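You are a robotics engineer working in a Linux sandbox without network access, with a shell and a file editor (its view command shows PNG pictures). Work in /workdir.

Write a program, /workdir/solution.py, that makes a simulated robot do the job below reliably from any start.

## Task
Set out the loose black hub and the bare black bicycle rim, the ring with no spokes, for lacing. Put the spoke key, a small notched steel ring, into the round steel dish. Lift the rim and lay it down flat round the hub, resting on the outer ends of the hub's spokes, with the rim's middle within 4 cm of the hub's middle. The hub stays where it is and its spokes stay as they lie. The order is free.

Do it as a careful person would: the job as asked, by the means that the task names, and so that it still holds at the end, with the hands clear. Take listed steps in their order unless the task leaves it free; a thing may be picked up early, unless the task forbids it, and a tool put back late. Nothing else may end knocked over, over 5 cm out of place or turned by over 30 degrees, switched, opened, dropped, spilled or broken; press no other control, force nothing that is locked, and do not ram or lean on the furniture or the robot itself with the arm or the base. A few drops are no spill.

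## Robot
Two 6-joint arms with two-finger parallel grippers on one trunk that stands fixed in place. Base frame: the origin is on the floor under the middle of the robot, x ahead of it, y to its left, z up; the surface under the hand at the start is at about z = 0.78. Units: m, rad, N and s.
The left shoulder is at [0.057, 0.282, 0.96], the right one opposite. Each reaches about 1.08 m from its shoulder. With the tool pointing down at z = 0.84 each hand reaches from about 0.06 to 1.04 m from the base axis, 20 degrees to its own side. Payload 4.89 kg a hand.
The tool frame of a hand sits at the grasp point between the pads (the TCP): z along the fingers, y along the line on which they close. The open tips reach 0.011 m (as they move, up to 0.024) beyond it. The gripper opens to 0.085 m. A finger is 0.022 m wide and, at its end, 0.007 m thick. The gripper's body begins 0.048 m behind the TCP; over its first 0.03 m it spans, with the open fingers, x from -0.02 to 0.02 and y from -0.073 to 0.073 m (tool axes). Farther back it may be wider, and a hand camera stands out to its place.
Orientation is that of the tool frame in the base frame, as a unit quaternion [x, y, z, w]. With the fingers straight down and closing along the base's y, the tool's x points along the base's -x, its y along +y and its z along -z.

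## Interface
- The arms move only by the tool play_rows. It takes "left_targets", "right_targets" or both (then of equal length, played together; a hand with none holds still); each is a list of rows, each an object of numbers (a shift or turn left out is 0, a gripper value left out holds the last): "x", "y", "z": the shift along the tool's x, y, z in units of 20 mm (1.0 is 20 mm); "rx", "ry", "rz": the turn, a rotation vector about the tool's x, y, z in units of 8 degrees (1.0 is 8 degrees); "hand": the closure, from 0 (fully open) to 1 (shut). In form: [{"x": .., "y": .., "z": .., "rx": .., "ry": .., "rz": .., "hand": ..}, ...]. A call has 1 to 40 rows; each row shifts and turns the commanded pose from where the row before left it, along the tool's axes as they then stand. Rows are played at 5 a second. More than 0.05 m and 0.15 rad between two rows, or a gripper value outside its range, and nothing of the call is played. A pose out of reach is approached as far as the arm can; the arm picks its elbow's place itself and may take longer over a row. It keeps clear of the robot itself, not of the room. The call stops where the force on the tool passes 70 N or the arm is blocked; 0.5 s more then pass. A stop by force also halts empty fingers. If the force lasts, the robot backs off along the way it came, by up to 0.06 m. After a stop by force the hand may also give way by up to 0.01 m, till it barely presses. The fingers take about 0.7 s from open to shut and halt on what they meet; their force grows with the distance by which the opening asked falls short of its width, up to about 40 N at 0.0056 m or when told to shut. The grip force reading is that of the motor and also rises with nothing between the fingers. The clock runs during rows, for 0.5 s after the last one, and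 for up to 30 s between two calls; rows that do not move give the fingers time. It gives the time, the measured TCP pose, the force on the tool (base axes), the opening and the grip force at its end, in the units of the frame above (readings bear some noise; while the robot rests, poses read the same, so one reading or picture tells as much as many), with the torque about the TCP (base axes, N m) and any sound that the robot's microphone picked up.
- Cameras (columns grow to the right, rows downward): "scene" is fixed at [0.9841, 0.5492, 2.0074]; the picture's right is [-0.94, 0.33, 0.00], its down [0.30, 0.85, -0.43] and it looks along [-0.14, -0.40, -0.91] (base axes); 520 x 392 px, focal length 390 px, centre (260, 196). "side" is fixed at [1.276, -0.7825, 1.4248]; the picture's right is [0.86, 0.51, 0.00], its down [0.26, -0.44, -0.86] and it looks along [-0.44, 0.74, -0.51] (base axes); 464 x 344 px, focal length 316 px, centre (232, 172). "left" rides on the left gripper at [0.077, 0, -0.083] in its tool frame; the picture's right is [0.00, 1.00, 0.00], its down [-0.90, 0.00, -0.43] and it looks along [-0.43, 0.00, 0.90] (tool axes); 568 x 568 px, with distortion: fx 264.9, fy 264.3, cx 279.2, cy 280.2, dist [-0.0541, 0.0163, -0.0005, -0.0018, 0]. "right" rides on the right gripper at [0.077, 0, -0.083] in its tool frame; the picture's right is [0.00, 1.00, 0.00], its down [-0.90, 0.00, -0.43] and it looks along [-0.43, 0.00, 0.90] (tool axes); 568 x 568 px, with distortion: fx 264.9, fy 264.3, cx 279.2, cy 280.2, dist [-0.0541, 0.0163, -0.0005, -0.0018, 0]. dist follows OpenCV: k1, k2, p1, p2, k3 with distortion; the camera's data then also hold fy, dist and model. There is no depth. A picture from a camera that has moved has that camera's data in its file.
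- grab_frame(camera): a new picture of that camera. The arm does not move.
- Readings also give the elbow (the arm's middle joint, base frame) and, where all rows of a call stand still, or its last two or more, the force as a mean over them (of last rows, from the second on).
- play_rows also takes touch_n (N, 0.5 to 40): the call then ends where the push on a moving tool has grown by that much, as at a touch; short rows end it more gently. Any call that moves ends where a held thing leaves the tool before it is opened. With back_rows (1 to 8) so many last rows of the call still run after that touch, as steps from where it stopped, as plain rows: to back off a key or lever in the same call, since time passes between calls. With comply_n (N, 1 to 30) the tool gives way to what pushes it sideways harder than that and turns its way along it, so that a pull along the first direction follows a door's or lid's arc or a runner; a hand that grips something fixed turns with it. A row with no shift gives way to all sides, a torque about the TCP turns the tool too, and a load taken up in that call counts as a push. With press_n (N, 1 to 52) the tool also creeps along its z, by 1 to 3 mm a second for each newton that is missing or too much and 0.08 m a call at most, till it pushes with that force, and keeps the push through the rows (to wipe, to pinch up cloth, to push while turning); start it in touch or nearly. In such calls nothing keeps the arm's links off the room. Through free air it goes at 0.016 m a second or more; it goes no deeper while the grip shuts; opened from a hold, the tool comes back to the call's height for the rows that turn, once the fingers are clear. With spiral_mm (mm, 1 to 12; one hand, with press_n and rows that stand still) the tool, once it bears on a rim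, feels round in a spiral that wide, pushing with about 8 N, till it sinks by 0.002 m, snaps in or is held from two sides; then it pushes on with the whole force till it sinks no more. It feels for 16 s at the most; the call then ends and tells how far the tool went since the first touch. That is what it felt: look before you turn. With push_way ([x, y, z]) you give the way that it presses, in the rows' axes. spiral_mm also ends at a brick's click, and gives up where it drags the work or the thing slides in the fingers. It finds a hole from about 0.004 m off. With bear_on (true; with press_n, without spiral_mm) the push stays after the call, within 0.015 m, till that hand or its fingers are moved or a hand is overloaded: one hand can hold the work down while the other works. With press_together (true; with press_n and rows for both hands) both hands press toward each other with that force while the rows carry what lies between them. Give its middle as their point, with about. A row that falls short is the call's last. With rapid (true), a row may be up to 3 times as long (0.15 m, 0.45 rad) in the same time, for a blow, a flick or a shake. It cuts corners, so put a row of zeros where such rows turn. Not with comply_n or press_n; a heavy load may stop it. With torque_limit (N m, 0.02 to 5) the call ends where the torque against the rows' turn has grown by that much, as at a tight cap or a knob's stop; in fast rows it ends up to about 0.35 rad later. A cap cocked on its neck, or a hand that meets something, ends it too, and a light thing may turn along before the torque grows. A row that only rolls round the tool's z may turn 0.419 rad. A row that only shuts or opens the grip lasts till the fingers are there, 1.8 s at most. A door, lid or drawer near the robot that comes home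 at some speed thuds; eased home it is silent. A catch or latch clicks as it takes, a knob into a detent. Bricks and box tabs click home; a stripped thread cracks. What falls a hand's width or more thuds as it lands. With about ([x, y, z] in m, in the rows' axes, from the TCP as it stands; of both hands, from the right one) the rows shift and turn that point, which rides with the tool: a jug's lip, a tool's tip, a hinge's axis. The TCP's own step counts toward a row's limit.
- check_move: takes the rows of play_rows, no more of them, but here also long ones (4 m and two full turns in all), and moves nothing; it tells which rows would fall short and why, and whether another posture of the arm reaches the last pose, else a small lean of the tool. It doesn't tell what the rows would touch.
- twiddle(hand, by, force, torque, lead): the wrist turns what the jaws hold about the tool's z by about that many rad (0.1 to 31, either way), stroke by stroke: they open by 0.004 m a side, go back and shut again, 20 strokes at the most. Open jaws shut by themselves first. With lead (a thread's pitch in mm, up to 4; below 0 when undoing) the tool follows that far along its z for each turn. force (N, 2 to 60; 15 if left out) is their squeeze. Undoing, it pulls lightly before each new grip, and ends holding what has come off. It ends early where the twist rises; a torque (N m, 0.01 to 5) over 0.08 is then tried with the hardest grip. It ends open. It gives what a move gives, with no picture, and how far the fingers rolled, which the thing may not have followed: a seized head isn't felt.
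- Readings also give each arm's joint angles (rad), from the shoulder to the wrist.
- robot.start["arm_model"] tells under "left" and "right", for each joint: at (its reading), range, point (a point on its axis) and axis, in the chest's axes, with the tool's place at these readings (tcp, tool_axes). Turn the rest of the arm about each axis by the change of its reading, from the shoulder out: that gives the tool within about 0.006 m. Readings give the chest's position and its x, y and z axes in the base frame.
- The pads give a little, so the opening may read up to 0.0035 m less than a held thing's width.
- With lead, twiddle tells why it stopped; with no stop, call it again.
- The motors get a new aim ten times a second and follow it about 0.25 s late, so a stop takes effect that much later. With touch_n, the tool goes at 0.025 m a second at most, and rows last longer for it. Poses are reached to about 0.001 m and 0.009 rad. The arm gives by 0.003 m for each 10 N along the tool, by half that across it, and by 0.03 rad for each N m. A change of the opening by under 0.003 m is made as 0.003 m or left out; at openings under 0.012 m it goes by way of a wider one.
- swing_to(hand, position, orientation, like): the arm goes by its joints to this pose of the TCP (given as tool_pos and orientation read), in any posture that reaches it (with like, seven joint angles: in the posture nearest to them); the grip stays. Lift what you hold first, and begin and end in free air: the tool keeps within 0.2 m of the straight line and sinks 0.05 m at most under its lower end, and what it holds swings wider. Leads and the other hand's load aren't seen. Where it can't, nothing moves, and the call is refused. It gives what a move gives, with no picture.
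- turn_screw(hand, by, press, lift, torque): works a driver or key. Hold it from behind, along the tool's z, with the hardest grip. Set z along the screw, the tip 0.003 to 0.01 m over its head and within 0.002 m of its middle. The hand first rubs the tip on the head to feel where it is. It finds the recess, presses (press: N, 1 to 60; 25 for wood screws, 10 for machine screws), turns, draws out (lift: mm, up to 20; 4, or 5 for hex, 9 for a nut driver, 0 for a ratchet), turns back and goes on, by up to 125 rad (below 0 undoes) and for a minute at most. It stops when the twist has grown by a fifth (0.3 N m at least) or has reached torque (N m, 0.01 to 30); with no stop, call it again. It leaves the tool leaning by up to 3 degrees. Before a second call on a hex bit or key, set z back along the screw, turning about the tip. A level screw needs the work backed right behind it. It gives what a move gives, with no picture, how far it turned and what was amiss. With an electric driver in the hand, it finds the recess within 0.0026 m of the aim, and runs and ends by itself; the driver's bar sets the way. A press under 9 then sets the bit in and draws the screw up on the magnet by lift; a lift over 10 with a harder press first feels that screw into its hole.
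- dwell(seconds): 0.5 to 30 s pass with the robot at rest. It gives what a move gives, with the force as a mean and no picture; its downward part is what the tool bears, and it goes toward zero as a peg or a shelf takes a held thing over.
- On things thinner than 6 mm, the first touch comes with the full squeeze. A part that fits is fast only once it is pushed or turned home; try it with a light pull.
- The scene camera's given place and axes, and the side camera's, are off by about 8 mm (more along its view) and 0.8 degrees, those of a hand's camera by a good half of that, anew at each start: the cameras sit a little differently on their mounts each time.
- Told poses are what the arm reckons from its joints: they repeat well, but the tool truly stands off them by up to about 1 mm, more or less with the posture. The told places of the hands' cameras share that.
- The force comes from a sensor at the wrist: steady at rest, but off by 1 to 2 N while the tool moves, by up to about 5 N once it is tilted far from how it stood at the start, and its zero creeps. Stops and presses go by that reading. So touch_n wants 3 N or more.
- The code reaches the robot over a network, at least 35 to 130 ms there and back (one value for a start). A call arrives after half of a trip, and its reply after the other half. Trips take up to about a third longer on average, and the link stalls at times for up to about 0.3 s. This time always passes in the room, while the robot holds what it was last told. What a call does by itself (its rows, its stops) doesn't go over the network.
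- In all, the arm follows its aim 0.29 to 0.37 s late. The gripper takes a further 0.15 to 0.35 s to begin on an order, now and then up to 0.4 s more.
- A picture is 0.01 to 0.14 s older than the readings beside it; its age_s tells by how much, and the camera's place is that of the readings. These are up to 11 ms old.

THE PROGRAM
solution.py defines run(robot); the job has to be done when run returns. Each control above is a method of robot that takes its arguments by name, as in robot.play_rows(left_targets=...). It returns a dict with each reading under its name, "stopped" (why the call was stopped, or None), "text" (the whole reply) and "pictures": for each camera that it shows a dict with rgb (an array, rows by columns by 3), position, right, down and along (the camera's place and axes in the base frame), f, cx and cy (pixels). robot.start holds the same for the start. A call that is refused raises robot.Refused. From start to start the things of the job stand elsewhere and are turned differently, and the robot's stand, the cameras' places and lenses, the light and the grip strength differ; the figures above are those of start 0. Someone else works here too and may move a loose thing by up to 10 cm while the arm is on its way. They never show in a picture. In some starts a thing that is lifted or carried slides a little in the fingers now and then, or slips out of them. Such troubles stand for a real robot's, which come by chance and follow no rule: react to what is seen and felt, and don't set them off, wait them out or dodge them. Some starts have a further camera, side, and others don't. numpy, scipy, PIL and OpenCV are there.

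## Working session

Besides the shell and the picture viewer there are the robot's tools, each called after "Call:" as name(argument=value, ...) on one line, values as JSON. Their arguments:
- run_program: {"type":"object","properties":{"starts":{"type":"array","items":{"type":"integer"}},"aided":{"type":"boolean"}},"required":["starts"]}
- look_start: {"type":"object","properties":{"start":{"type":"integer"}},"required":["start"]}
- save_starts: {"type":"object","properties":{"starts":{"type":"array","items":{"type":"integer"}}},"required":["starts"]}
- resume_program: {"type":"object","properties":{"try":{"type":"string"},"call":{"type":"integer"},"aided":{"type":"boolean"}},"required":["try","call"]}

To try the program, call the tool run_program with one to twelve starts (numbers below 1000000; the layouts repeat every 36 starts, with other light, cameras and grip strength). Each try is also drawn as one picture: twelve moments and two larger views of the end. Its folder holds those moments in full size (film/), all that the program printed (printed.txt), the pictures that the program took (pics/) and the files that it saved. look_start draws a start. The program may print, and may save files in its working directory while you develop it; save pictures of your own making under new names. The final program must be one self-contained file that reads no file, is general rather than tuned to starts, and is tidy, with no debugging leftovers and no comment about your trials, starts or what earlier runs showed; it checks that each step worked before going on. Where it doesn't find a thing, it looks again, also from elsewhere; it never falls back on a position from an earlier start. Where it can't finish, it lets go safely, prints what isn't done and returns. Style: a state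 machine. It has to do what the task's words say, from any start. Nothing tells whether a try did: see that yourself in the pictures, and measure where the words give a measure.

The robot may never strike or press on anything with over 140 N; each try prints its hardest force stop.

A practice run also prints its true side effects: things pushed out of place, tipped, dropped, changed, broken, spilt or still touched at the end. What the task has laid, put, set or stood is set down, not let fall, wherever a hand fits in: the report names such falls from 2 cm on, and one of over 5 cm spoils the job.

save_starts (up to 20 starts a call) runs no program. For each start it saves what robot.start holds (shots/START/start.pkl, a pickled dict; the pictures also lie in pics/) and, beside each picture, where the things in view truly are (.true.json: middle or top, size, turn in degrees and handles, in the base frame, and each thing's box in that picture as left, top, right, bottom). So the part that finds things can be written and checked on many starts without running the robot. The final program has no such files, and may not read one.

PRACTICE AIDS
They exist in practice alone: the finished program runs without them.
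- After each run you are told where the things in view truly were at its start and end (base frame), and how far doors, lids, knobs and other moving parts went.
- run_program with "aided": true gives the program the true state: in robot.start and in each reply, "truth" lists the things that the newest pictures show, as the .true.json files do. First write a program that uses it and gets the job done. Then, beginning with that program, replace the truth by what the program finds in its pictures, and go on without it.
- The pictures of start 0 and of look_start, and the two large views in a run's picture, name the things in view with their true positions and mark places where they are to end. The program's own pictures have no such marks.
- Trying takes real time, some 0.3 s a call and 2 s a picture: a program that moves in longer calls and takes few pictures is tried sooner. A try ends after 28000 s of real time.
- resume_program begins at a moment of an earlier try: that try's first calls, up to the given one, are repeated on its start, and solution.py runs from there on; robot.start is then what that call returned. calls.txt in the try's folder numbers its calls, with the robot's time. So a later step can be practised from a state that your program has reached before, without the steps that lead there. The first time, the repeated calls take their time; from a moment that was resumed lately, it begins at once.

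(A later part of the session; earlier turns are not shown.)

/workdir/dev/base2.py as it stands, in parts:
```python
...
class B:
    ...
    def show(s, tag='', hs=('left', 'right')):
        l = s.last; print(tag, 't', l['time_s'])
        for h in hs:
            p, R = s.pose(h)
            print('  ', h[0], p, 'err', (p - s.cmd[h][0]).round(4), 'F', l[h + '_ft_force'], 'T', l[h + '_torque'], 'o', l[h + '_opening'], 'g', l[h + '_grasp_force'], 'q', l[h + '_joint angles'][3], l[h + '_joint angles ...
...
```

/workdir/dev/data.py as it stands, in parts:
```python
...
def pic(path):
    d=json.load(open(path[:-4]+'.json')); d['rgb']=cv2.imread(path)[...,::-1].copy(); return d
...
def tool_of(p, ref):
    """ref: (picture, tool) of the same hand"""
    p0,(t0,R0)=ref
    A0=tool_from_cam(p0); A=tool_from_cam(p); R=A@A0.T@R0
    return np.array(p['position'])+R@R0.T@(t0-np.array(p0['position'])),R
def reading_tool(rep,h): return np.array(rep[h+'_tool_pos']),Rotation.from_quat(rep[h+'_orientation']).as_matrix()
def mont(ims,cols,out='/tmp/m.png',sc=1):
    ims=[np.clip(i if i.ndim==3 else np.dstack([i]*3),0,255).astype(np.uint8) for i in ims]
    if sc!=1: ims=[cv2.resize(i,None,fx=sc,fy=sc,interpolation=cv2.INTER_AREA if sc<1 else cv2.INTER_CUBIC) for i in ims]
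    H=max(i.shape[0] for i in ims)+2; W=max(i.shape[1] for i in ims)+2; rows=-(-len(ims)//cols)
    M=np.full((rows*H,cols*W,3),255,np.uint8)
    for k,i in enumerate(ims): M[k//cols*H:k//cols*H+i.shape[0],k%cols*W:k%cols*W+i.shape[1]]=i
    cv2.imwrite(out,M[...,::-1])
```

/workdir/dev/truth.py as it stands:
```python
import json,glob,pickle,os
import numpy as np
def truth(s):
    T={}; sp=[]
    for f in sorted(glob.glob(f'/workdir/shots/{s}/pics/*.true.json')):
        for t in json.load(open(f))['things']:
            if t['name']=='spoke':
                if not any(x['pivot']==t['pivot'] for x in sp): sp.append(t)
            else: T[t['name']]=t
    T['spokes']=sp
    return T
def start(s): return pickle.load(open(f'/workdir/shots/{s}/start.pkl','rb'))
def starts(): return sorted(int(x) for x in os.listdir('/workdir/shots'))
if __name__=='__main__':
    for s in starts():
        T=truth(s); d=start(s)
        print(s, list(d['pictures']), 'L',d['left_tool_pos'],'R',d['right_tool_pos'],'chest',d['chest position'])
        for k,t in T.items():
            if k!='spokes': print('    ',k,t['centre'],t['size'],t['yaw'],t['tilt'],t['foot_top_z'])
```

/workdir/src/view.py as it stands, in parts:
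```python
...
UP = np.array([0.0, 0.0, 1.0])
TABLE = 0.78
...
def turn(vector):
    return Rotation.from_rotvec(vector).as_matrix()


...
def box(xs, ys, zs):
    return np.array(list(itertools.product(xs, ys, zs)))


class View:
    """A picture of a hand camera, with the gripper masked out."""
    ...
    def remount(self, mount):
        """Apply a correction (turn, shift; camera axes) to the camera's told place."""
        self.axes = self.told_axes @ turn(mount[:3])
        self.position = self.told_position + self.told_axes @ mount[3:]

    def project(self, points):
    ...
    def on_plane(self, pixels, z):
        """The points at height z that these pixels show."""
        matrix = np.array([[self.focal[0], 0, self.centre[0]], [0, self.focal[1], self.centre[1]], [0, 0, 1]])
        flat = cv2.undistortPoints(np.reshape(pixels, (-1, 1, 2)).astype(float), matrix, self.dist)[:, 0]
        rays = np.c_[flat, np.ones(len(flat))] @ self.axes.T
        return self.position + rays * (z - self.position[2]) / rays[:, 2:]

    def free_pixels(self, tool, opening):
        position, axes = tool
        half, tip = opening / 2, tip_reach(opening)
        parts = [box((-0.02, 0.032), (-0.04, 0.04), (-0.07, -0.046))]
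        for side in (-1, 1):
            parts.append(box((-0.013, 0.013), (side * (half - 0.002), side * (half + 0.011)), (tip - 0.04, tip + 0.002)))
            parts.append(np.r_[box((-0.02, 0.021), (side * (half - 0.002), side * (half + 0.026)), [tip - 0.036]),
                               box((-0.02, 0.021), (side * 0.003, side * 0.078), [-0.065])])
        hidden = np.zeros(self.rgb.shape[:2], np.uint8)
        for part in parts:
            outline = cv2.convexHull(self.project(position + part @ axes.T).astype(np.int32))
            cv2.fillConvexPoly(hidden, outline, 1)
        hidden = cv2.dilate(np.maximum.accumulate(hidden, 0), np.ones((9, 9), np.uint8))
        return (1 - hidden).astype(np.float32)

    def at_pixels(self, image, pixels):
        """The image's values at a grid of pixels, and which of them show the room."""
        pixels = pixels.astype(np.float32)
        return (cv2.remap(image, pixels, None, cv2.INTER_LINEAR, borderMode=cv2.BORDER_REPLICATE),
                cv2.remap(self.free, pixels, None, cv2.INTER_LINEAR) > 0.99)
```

View /tmp/m.png

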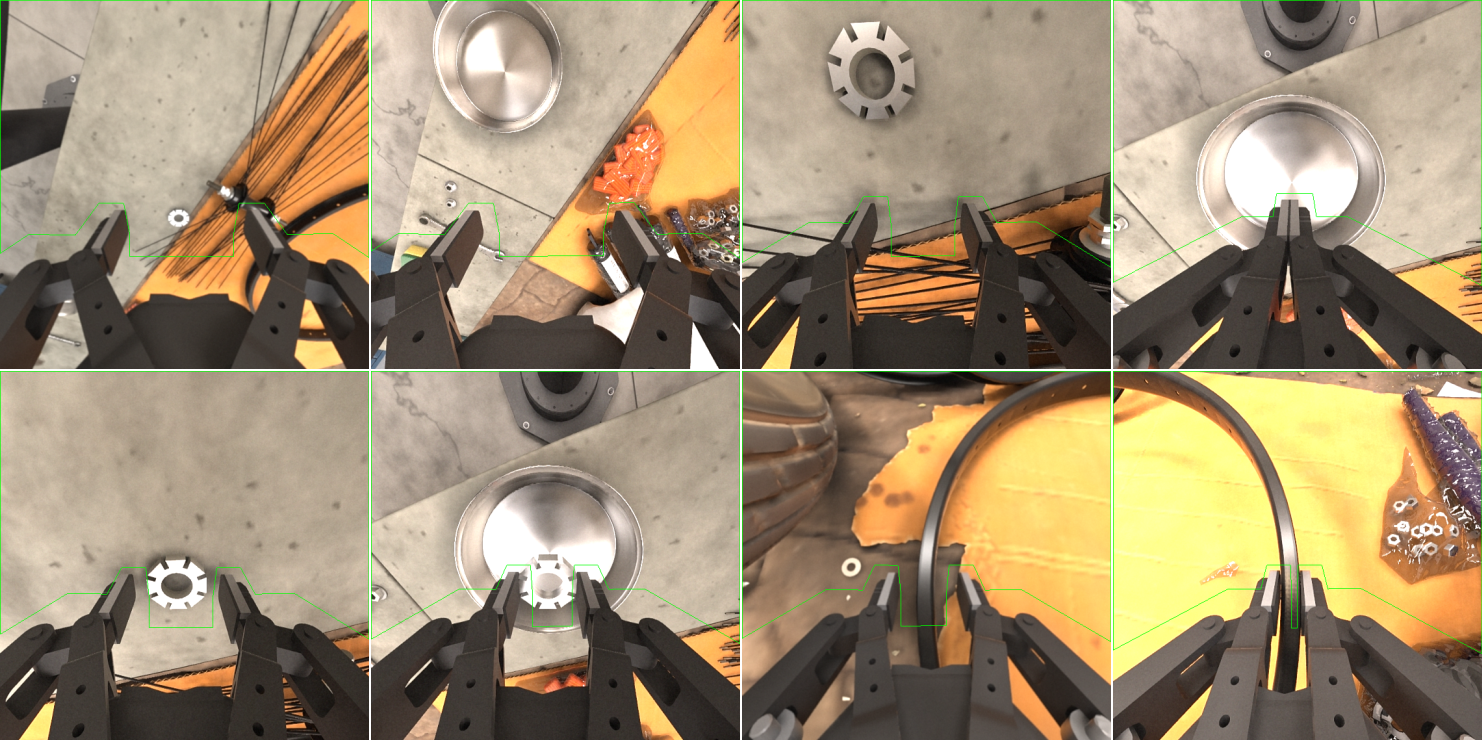

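```bash
cd /workdir && python3 - <<'EOF'
s=open('src/view.py').read()
s=s.replace("box((-0.02, 0.032), (-0.04, 0.04), (-0.07, -0.046))","box((-0.02, 0.024), (-0.04, 0.04), (-0.07, -0.048))")
s=s.replace("box((-0.013, 0.013), (side * (half - 0.002), side * (half + 0.011)), (tip - 0.04, tip + 0.002))","box((-0.011, 0.011), (side * (half - 0.001), side * (half + 0.009)), (tip - 0.04, tip + 0.001))")
s=s.replace("box((-0.02, 0.021), (side * (half - 0.002), side * (half + 0.026)), [tip - 0.036])","box((-0.02, 0.016), (side * half, side * (half + 0.024)), [tip - 0.036])")
s=s.replace("box((-0.02, 0.021), (side * 0.003, side * 0.078), [-0.065])","box((-0.02, 0.02), (side * 0.008, side * 0.075), [-0.068])")
s+='''

class Plan:
    """A view redrawn from straight above, true to scale for what lies at height z."""

    def __init__(self, view, centre, half, cell, z):
        steps = np.arange(-round(half / cell), round(half / cell) + 1) * cell
        x, y = np.meshgrid(centre[0] + steps, centre[1] + steps, indexing='ij')
        self.cell = cell
        self.points = np.dstack([x, y, np.full_like(x, z)])
        blur = 0.4 * cell * view.focal[0] / max(view.position[2] - z, 0.05)
        image = cv2.GaussianBlur(view.rgb, (0, 0), blur) if blur > 0.6 else view.rgb
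        self.rgb, self.seen = view.at_pixels(image, view.project(self.points))
        self.light = np.log(self.rgb.max(2) + 12)


def smooth(image, sigma):
    return cv2.GaussianBlur(image.astype(np.float32), (0, 0), sigma)


def peak(scores):
    """The best cell of a score map, to a fraction of a cell, and its score."""
    i, j = np.unravel_index(np.argmax(scores), scores.shape)
    place = np.array([i, j], float)
    if 0 < i < scores.shape[0] - 1 and 0 < j < scores.shape[1] - 1:
        for axis, (a, b, c) in enumerate((scores[i - 1:i + 2, j], scores[i, j - 1:j + 2])):
            place[axis] += 0.5 * (a - c) / min(a - 2 * b + c, -1e-9)
    return place, scores[i, j]


def shared_marks(first, second):
    """Pixels of marks on the table that both views show."""
    size, search = 16, 18
    plans = [Plan(view, (first.position + second.position) / 2, 0.3, 0.001, TABLE) for view in (first, second)]
    a, b = (smooth(plan.light, 1.2) - smooth(plan.light, 7) for plan in plans)
    width = 2 * (size + search) + 1
    usable = cv2.erode((plans[0].seen & plans[1].seen).astype(np.uint8), np.ones((width, width)), borderValue=0)
    here, there = [], []
    for i, j in np.argwhere(usable[::14, ::14]) * 14:
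        patch = a[i - size:i + size + 1, j - size:j + size + 1]
        window = b[i - size - search:i + size + search + 1, j - size - search:j + size + search + 1]
        scores = cv2.matchTemplate(window, patch, cv2.TM_CCOEFF_NORMED)
        place, score = peak(scores)
        if score > 0.7 and np.sum(scores > score - 0.15) < 40:
            here.append(plans[0].points[i, j])
            there.append(here[-1] + np.r_[place - search, 0] * plans[0].cell)
    return first.project(np.reshape(here, (-1, 3))), second.project(np.reshape(there, (-1, 3)))


def calibrate(views):
    """The correction of a camera's mount under which its views agree about the table."""
    pairs = [(a, b, *shared_marks(a, b)) for a, b in itertools.combinations(views, 2)]
    pairs = [pair for pair in pairs if len(pair[2])]

    def errors(mount):
        for view in views:
            view.remount(mount)
        gaps = [(a.on_plane(p, TABLE) - b.on_plane(q, TABLE))[:, :2].ravel() for a, b, p, q in pairs]
        return np.concatenate(gaps + [mount * np.repeat([0.02, 0.04], 3)])

    mount = np.zeros(6)
    for scale in (0.004, 0.001, 0.0004):
        mount = least_squares(errors, mount, loss='cauchy', f_scale=scale, x_scale=0.005).x
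    agreeing = np.sum(np.abs(errors(mount)) < 0.001) // 2
    return mount, agreeing
'''
open('src/view.py','w').write(s)
EOF
cat > /tmp/t.py <<'EOF'
import sys,time; sys.path[:0]=['/workdir/dev','/workdir/src']
from data import *; from view import *
from truth import *
ims=[]
for s in (1,2,5,12,15,20):
    st=start(s); T=truth(s); D=f'/workdir/runs/005_start{s}/pics/'
    for h,ids in (('left',(2,6,9,13)),('right',(3,7,10,14))):
        ref=(st['pictures'][h],reading_tool(st,h))
        P=[pic(D+'%03d_%s.png'%(i,h)) for i in ids]
        V=[View(p,tool_of(p,ref),0.085,np.zeros(6)) for p in P]
        t=time.time(); m,n=calibrate(V[:3]); t=time.time()-t; m2,n2=calibrate(V[1:])
        print(s,h,np.degrees(m[:3]).round(2),(m[3:]*1e3).round(1),n,'|',np.degrees(m2[:3]).round(2),(m2[3:]*1e3).round(1),n2,'%.1fs'%t)
        for v in V:
            v.remount(m); k=T['spoke key']['centre']; pl=Plan(v,k,0.03,0.0005,k[2]+0.0045)
            if pl.seen[60,60]:
                im=pl.rgb.copy(); cv2.circle(im,(60,60),42,(0,255,0),1); cv2.circle(im,(60,60),1,(0,255,0),1); ims.append(im)
mont(ims,10)
EOF
python3 /tmp/t.py
```

```text
1 left [-0.1  -0.77  2.17] [4.6 2.6 3.4] 1049 | [ 0.08  0.34 -0.22] [ 2.7  4.9 -1.4] 1344 0.5s
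1 right [-0.39 -9.22 18.36] [17.4  0.4  9.1] 589 | [ -0.51   5.37 -11.87] [-12.9  -1.4   8.5] 224 0.4s
2 left [-0.24 -1.13  2.43] [-4.7  0.3 -4.3] 891 | [-0.38 -0.16  0.23] [-6.6 -0.6 -4.4] 1194 0.4s
2 right [-0.42 -4.8   9.42] [8.1 1.3 5. ] 624 | [-0.47  0.24 -0.32] [-3.3  2.7 -1.9] 329 0.4s
5 left [ 0.12  0.01 -0.36] [2.9 0.7 2.2] 889 | [ 0.11 -0.15  0.09] [3.1 0.6 1.9] 1069 0.4s
5 right [ 0.1  -3.59  7.24] [ 6.5  0.  -1.3] 377 | [ 1.04  1.89 -3.91] [-5.   3.2  6.6] 195 0.5s
12 left [-0.24 -0.12 -0.43] [-2.7  2.  -7.5] 970 | [-0.33 -0.23 -0.22] [-2.4  0.8 -5.7] 1330 0.4s
12 right [ 0.13 -8.52 18.34] [19.2  7.7  8.5] 650 | [ 0.23  0.62 -1.  ] [2.6 4.1 7.2] 232 0.6s
15 left [-0.08 -1.31  1.4 ] [ 2.8  5.8 -3.9] 1127 | [-0.13 -0.29 -0.39] [ 0.1  5.5 -3.6] 1402 0.4s
15 right [  0.34 -11.84  24.36] [27.7 10.2 -5.9] 563 | [  0.19  16.25 -34.13] [-31.6  10.6  -1.6] 233 0.4s
20 left [-0.02  0.76 -2.43] [-4.5 -6.2 -1.4] 874 | [-0.07 -0.2  -0.35] [-2.2 -7.1  0.2] 1157 0.4s
20 right [ 0.17 -2.45  5.47] [ 2.1 -1.3  7.2] 812 | [ 0.18  0.38 -0.31] [-4.1 -1.4  7.9] 715 0.5s
```

View /tmp/m.png

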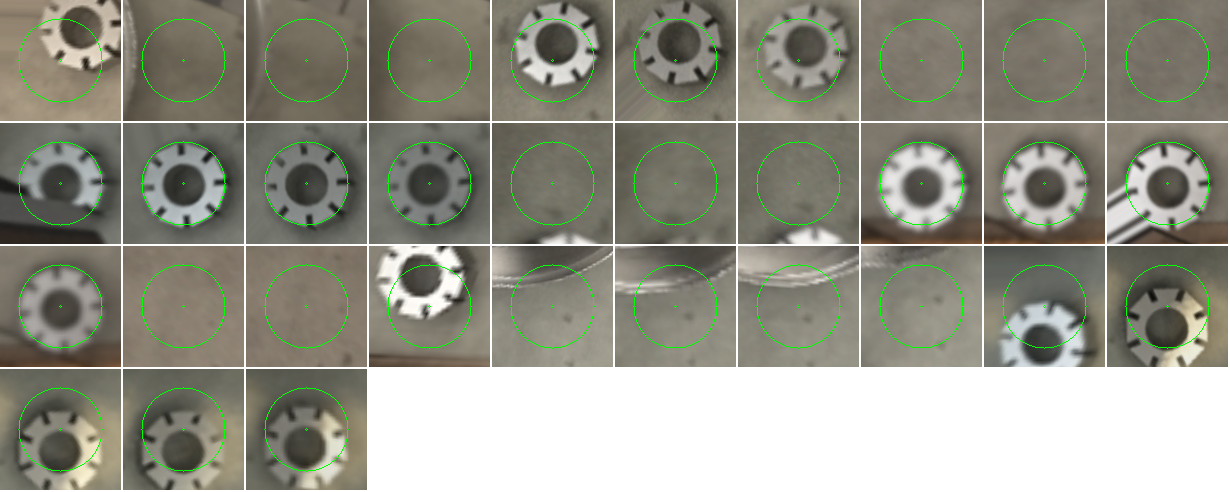

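```bash
cd /workdir && cat > /tmp/t.py <<'EOF'
import sys,time; sys.path[:0]=['/workdir/dev','/workdir/src']
from data import *
F=pickle.load(open('/workdir/runs/005_start12/frames.pkl','rb'))
seen={}
for tag,c,p,tr,last in F:
    for t in tr: seen.setdefault(t['name'],t)
rim=np.array(seen['bicycle rim']['centre']); rim[2]=0
for n,t in seen.items():
    if 'centre' in t and ('leaf' not in n): print(n,(np.array(t['centre'])-rim).round(3),{k:v for k,v in t.items() if k in('size','yaw','tilt','foot_top_z','axis')})
print([t for n,t in seen.items() if 'motor' in n])
EOF
python3 /tmp/t.py
```

```text
spoke key [-0.496 -0.06   0.784] {'size': [0.04, 0.04, 0.009], 'yaw': -107.0, 'tilt': 0, 'foot_top_z': [0.78, 0.789]}
steel parts dish [-0.659 -0.423  0.801] {'size': [0.15, 0.146, 0.042], 'yaw': 39.0, 'tilt': 0, 'foot_top_z': [0.78, 0.822]}
bicycle rim [0.    0.    0.799] {'size': [0.574, 0.574, 0.03], 'yaw': -87.0, 'tilt': 0, 'foot_top_z': [0.784, 0.814]}
spoked rear hub [-0.409  0.044  0.812] {'size': [0.057, 0.056, 0.18], 'yaw': -90.0, 'tilt': 90, 'foot_top_z': [0.784, 0.84]}
reflector bag [-0.414 -0.46   0.811] {'size': [0.19, 0.108, 0.054], 'yaw': -90.0, 'tilt': 0, 'foot_top_z': [0.784, 0.838]}
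rear axle nut [-0.676 -0.636  0.784] {'size': [0.017, 0.015, 0.009], 'yaw': -90.0, 'tilt': 0, 'foot_top_z': [0.78, 0.789]}
front axle nut [-0.666 -0.671  0.784] {'size': [0.015, 0.013, 0.009], 'yaw': -90.0, 'tilt': 0, 'foot_top_z': [0.78, 0.789]}
spanner [-0.616 -0.746  0.784] {'size': [0.195, 0.034, 0.01], 'yaw': -8.0, 'tilt': 1, 'foot_top_z': [0.778, 0.79]}
cardboard sheet [ 0.047 -0.255  0.782] {'size': [1.24, 1.031, 0.004], 'yaw': -90.0, 'tilt': 0, 'foot_top_z': [0.78, 0.784]}
steel washer [0.045 0.346 0.781] {'size': [0.017, 0.017, 0.002], 'yaw': -90.0, 'tilt': 0, 'foot_top_z': [0.78, 0.781]}
clamp bag [-0.119 -0.432  0.816] {'size': [0.208, 0.12, 0.064], 'yaw': -90.0, 'tilt': 1, 'foot_top_z': [0.783, 0.849]}
thin green bag [ 0.107 -0.462  0.807] {'size': [0.121, 0.207, 0.046], 'yaw': -90.0, 'tilt': 0, 'foot_top_z': [0.784, 0.83]}
green parts bag [-0.209 -0.426  0.811] {'size': [0.113, 0.151, 0.053], 'yaw': -90.0, 'tilt': 0, 'foot_top_z': [0.784, 0.837]}
bolt bag [-0.171 -0.468  0.835] {'size': [0.146, 0.124, 0.092], 'yaw': -90.0, 'tilt': 1, 'foot_top_z': [0.788, 0.882]}
wrapped seat post [-0.213 -0.507  0.796] {'size': [0.101, 0.196, 0.025], 'yaw': -90.0, 'tilt': 0, 'foot_top_z': [0.784, 0.809]}
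purple wrapped fork [ 0.151 -0.554  0.806] {'size': [0.09, 0.405, 0.045], 'yaw': -91.0, 'tilt': 3, 'foot_top_z': [0.778, 0.834]}
film scrap [ 0.032 -0.194  0.785] {'size': [0.05, 0.029, 0.002], 'yaw': -90.0, 'tilt': 0, 'foot_top_z': [0.784, 0.786]}
motorcycle wheel [0.153 0.565 1.034] {'size': [0.6, 0.6, 0.087], 'yaw': 34.0, 'tilt': 55, 'foot_top_z': [0.763, 1.305]}
[{'name': 'motorcycle wheel', 'centre': [1.199, 0.811, 1.034], 'size': [0.6, 0.6, 0.087], 'yaw': 34.0, 'tilt': 55, 'foot_top_z': [0.763, 1.305]}]
```

```bash
cd /workdir
cat > src/motion.py <<'EOF'
class Arm:
    """The kinematics of one arm, to tell which poses it reaches with its elbow still bent."""

    def __init__(self, start, hand):
        model = start['arm_model'][hand]
        chest, axes = np.array(start['chest position']), np.array(start['chest axes'])
        joints = [i for i, (low, high) in enumerate(model['range']) if high > low]
        self.home = np.array(model['at'])[joints]
        self.limits = np.array(model['range'])[joints].T + [[0.24], [-0.1]]
        self.points = chest + np.array(model['point'])[joints] @ axes
        self.axes = np.array(model['axis'])[joints] @ axes
        self.tool = chest + np.array(model['tcp']) @ axes, (np.array(model['tool_axes']) @ axes).T

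    def reaches(self, poses):
        positions, orientations = (np.array(part) for part in zip(*poses))
        angles = np.tile(self.home, (len(poses), 1))
        for _ in range(30):
            rotation, shift = np.tile(np.eye(3), (len(poses), 1, 1)), np.zeros((len(poses), 3))
            points, axes = [], []
            for point, axis, angle in zip(self.points, self.axes, (angles - self.home).T):
                points.append(rotation @ point + shift)
                axes.append(rotation @ axis)
                rotation = rotation @ turn(np.outer(angle, axis))
                shift = points[-1] - rotation @ point
            tcp = rotation @ self.tool[0] + shift
            twist = Rotation.from_matrix(orientations @ (rotation @ self.tool[1]).mT).as_rotvec()
            error = np.c_[positions - tcp, 0.3 * twist]
            jacobian = np.stack([np.c_[np.cross(a, tcp - p), 0.3 * a] for p, a in zip(points, axes)], 2)
            step = (jacobian.mT @ np.linalg.solve(jacobian @ jacobian.mT + 1e-4 * np.eye(6), error[..., None]))[..., 0]
            angles = np.clip(angles + step / np.maximum(1, np.abs(step).max(1, keepdims=True) / 0.4), *self.limits)
        return np.linalg.norm(error, axis=1) < 0.001


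class Hands:
    """Moves the hands along straight lines and keeps their last readings."""

    def __init__(self, robot):
        self.robot = robot
        self.reading = robot.start
        self.aim = {hand: self.tool(hand) for hand in HANDS}

    def tool(self, hand):
        return (np.array(self.reading[hand + '_tool_pos']),
                Rotation.from_quat(self.reading[hand + '_orientation']).as_matrix())

    def opening(self, hand):
        return self.reading[hand + '_opening']

    def holds(self, hand, widths):
        return widths[0] < self.opening(hand) < widths[1] and self.reading[hand + '_grasp_force'] > 8

    def play(self, rows, **options):
        self.reading = self.robot.play_rows(**{hand + '_targets': part for hand, part in rows.items()}, **options)
        return not self.reading['stopped']

    def grip(self, hands, opening):
        self.play({hand: [{'hand': 1 - opening / FULL_OPENING}, {}] for hand in hands})

    def move(self, *legs, step=0.045, opening=None, loaded=False, **options):
        """Go through the legs, each a pose for every hand that moves; tell whether nothing stopped it.

        Loaded hands give way a little, so their rows are reckoned from the last aim and not from the readings.
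        """
        rows = {hand: [] for hand in legs[0]}
        if not loaded:
            self.aim.update({hand: self.tool(hand) for hand in rows})
        for leg in legs:
            shifts = {hand: np.asarray(leg[hand][0]) - self.aim[hand][0] for hand in rows}
            turns = {hand: Rotation.from_matrix(self.aim[hand][1].T @ leg[hand][1]).as_rotvec() for hand in rows}
            count = 1 + int(max(max(norm(shifts[hand]) / step, norm(turns[hand]) / 0.14) for hand in rows))
            for hand in rows:
                for i in range(count):
                    axes = self.aim[hand][1] @ turn(turns[hand] * i / count)
                    values = np.r_[shifts[hand] @ axes / 0.02, np.degrees(turns[hand]) / 8] / count
                    rows[hand].append(dict(zip(('x', 'y', 'z', 'rx', 'ry', 'rz'), values.tolist())))
                self.aim[hand] = np.asarray(leg[hand][0]), leg[hand][1]
        if opening is not None:
            for part in rows.values():
                part[0]['hand'] = 1 - opening / FULL_OPENING
        for first in range(0, len(next(iter(rows.values()))), 40):
            if not self.play({hand: part[first:first + 40] for hand, part in rows.items()}, **options):
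                self.aim.update({hand: self.tool(hand) for hand in rows})
                return False
        return True

    def shift(self, hands, offset, loaded=False, **options):
        poses = {hand: self.aim[hand] if loaded else self.tool(hand) for hand in hands}
        return self.move({hand: (position + offset, axes) for hand, (position, axes) in poses.items()},
                         loaded=loaded, **options)

    def at(self, poses, tolerance):
        return all(norm(self.tool(hand)[0] - position) < tolerance
                   and Rotation.from_matrix(self.tool(hand)[1].T @ axes).magnitude() < 0.06
                   for hand, (position, axes) in poses.items())
EOF
cat > /tmp/t.py <<'EOF'
import sys,time; sys.path[:0]=['/workdir/dev','/workdir/src']
from data import *; from view import *; from truth import *
from numpy.linalg import norm
HANDS=('left','right')
exec(open('/workdir/src/motion.py').read())
print(np.__version__)
def rim_grip(c,angle,lean,pitch):
    out=np.array([-np.cos(angle),np.sin(angle),0]); ahead=np.sign(angle)*np.array([np.sin(angle),np.cos(angle),0])
    axes=np.c_[-ahead,np.cross(UP,ahead),-UP]
    axes=turn(np.cross(UP,out)*pitch)@turn(np.cross(ahead,UP)*lean)@axes
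    low=np.abs(axes[2])@[0.011,0.03,0.022]
    p=np.r_[c,0]+0.28*out-0.012*axes[:,2]; p[2]=0.784+0.003+low
    return p,axes
st=start(0); r=np.radians
for h,sg in(('left',1),('right',-1)):
    A=Arm(st,h)
    for c in [(1.096,.296),(1.096,.246),(1.096,.196),(1.046,.296),(1.046,.246),(1.046,.196),(.996,.246)]:
        o=[]
        for pitch in ((0,) if h=='left' else (0,10,20,30)):
            row=[]
            for lean in (0,10,20,30,36):
                ths=np.arange(20,96,2.5)
                P=[rim_grip(np.array(c),sg*r(t),r(lean),r(pitch)) for t in ths]
                ok=A.reaches(P)&A.reaches([(p+[0,0,0.06],R) for p,R in P])
                row.append('%3d'%(ths[ok].max() if ok.any() else 0))
            o.append(' '.join(row))
        print(h,c,' | '.join(o))
print(rim_grip(np.array([1,.25]),r(-60),r(30),r(20)))
EOF
python3 /tmp/t.py
```

```text
2.3.5
left (1.096, 0.296)  60  67  77  85  90
left (1.096, 0.246)  60  70  80  87  90
left (1.096, 0.196)  60  70  80  87  90
left (1.046, 0.296)  70  80  87  95  95
left (1.046, 0.246)  70  80  90  95  95
left (1.046, 0.196)  72  82  90  95  95
left (0.996, 0.246)  80  90  95  95  95
right (1.096, 0.296)   0   0   0   0   0 |   0   0   0   0   0 |  47  52  60  67  70 |  57  65  70  75  75
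right (1.096, 0.246)   0   0   0   0   0 |   0  45  57  67  72 |  55  62  67  75  77 |  62  67  75  77  80
right (1.096, 0.196)   0   0   0  65  72 |  50  57  67  75  80 |  60  67  72  80  82 |  65  72  77  82  85
right (1.046, 0.296)   0   0   0   0  70 |  47  57  67  75  80 |  62  67  75  82  85 |  67  75  80  85  87
right (1.046, 0.246)   0  42  65  77  82 |  57  65  75  82  87 |  67  72  80  85  90 |  72  77  82  87  90
right (1.046, 0.196)  50  62  72  82  87 |  62  72  80  87  90 |  70  77  82  90  92 |  75  80  85  90  92
right (0.996, 0.246)  60  70  82  90  95 |  70  77  87  92  95 |  75  82  90  95  95 |  80  85  92  95  95
(array([0.853 , 0.0074, 0.8203]), array([[-0.6645,  0.4698,  0.5811],
       [ 0.5811,  0.8138,  0.0065],
       [-0.4698,  0.342 , -0.8138]]))
```

```bash
cd /workdir && cat > /tmp/exp.py <<'EOF'
from numpy.linalg import norm
HANDS=('left','right')
def down(yaw=0.0, lean=0.0):
    return turn(UP*yaw) @ turn([0,-lean,0]) @ np.diag([-1.,1.,-1.])
def rim_grip(c,angle,lean,pitch):
    out=np.array([-np.cos(angle),np.sin(angle),0]); ahead=np.sign(angle)*np.array([np.sin(angle),np.cos(angle),0])
    axes=np.c_[-ahead,np.cross(UP,ahead),-UP]
    axes=turn(np.cross(UP,out)*pitch)@turn(np.cross(ahead,UP)*lean)@axes
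    low=np.abs(axes[2])@[0.011,0.03,0.022]
    p=np.r_[c[:2],0]+0.28*out-0.012*axes[:,2]; p[2]=0.784+0.003+low
    return p,axes
import pickle
def run(robot):
    log=open('log.txt','w'); frames=[]; T={}
    np.set_printoptions(precision=3,suppress=True,linewidth=200)
    def say(*a): print(*a,file=log,flush=True)
    H=Hands(robot); r=np.radians
    def note(f):
        for t in f.get('truth',[]):
            n=t['name']
            if n not in ('spoke key','bicycle rim','spoked rear hub','steel parts dish'): continue
            c=np.array(t['centre'])
            if n in T and norm(T[n]-c)>0.0025: say('   MOVED',H.reading['time_s'],n,T[n],'->',c,'tilt',t.get('tilt'),t.get('foot_top_z'))
            T[n]=c
    def look(*cams,tag=''):
        for c in cams:
            f=robot.grab_frame(camera=c); note(f)
            frames.append((tag,c,f['pictures'][c],[t for t in f['truth'] if 'leaf' not in t['name']],dict(H.reading,truth=None,pictures=None)))
    def show(tag):
        l=H.reading
        say(tag,l['time_s'],(l['stopped'] or '')[:70],*[(h[0],(H.tool(h)[0]-H.aim[h][0]).round(3).tolist(),l[h+'_ft_force'],l[h+'_opening'],l[h+'_grasp_force']) for h in HANDS])
    note(robot.start)
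    try:
        for i,(x,dy,z,yaw) in enumerate(((.52,.1,1.12,0),(.48,0,1.0,-70),(.54,-.08,1.02,0),(.46,0,1.04,80))):
            H.move({'left':([x,.3+dy,z],down(r(yaw))),'right':([x,-.2+dy,z],down(r(yaw)))}); look(*HANDS,tag='c%d'%i)
        H.move({'left':([.45,.6,1.1],down()),'right':([.52,.1,1.06],down())}); look('right',tag='lookout')
        k=T['spoke key']; H.move({'right':([k[0]+.077,k[1],.92],down())},opening=.06); look('right',tag='keytop')
        k=T['spoke key']; H.move({'right':([k[0],k[1],.86],down(r(30)))}); look('right',tag='keylow')
        H.shift(['right'],UP*.1); d=T['steel parts dish']; H.move({'right':([d[0]+.077,d[1],.98],down())}); look('right',tag='dishtop')
        hub=T['spoked rear hub']
        H.move({'left':([hub[0]+.077,hub[1],1.05],down()),'right':([.5,-.25,1.1],down())}); look('left',tag='hubtop')
        H.move({'left':([.85,.28,1.2],down(0,r(22)))}); look('left',tag='rimview')
        A={h:Arm(robot.start,h) for h in HANDS}
        for attempt in range(4):
            rim=T['bicycle rim'].copy(); G={}
            for h,sg,top,pitches in (('left',1,75,(0,)),('right',-1,80,(0,10,20))):
                C=[(t,l,p) for t in np.arange(40,top+1,2.5) for l in (0,10,20,30) for p in pitches]
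                P=[rim_grip(rim,sg*r(t),r(l),r(p)) for t,l,p in C]
                ok=A[h].reaches(P)&A[h].reaches([(p+UP*.06,R) for p,R in P])
                i=max(np.nonzero(ok)[0],key=lambda i:C[i][0]-.2*C[i][1]-.4*C[i][2]); G[h]=P[i]; say(h,C[i])
            H.move({h:(np.r_[G[h][0][0]-.06,G[h][0][1],.98],G[h][1]) for h in HANDS},{h:(G[h][0]+UP*.06,G[h][1]) for h in HANDS},opening=.045); show('over'); look(*HANDS,tag='rimover')
            if norm(rim-T['bicycle rim'])>.003: continue
            H.move(G,step=.005,touch_n=6); show('down'); look(*HANDS,tag='rimdown')
            if norm(rim-T['bicycle rim'])>.003: H.shift(HANDS,UP*.08); continue
            H.aim.update({h:H.tool(h) for h in HANDS})
            H.grip(HANDS,0); show('shut')
            ok=H.shift(HANDS,UP*.08,loaded=True,step=.02); show('lift'); look('scene',tag='up')
            d=T['spoked rear hub']-rim; d[2]=0
            if ok:
                ok=H.shift(HANDS,d,loaded=True,step=.03); show('carry'); look('scene',tag='carried')
            if ok: H.shift(HANDS,-UP*.05,loaded=True,step=.02); show('lower')
            H.shift(HANDS,-UP*(.035 if ok else .085),loaded=True,step=.004,touch_n=8); show('set'); look('scene',*HANDS,tag='set')
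            H.grip(HANDS,.03); show('open'); H.shift(HANDS,UP*.12,step=.02); look('scene',tag='left')
            hub=T['spoked rear hub']
            H.move({'left':([.6,.5,1.15],down()),'right':([.5,-.25,1.1],down())},opening=.085)
            H.move({'left':([hub[0]+.08,hub[1],1.3],down())}); look('left',tag='final')
            if norm((T['bicycle rim']-hub)[:2])<.03: break
            H.move({'left':([.85,.28,1.2],down(0,r(22)))}); look('left',tag='rimview')
    finally:
        pickle.dump(frames,open('frames.pkl','wb'))
EOF
cat src/view.py src/motion.py /tmp/exp.py > solution.py; cp /tmp/exp.py dev/exp1.py
```

```text
(no output)
```

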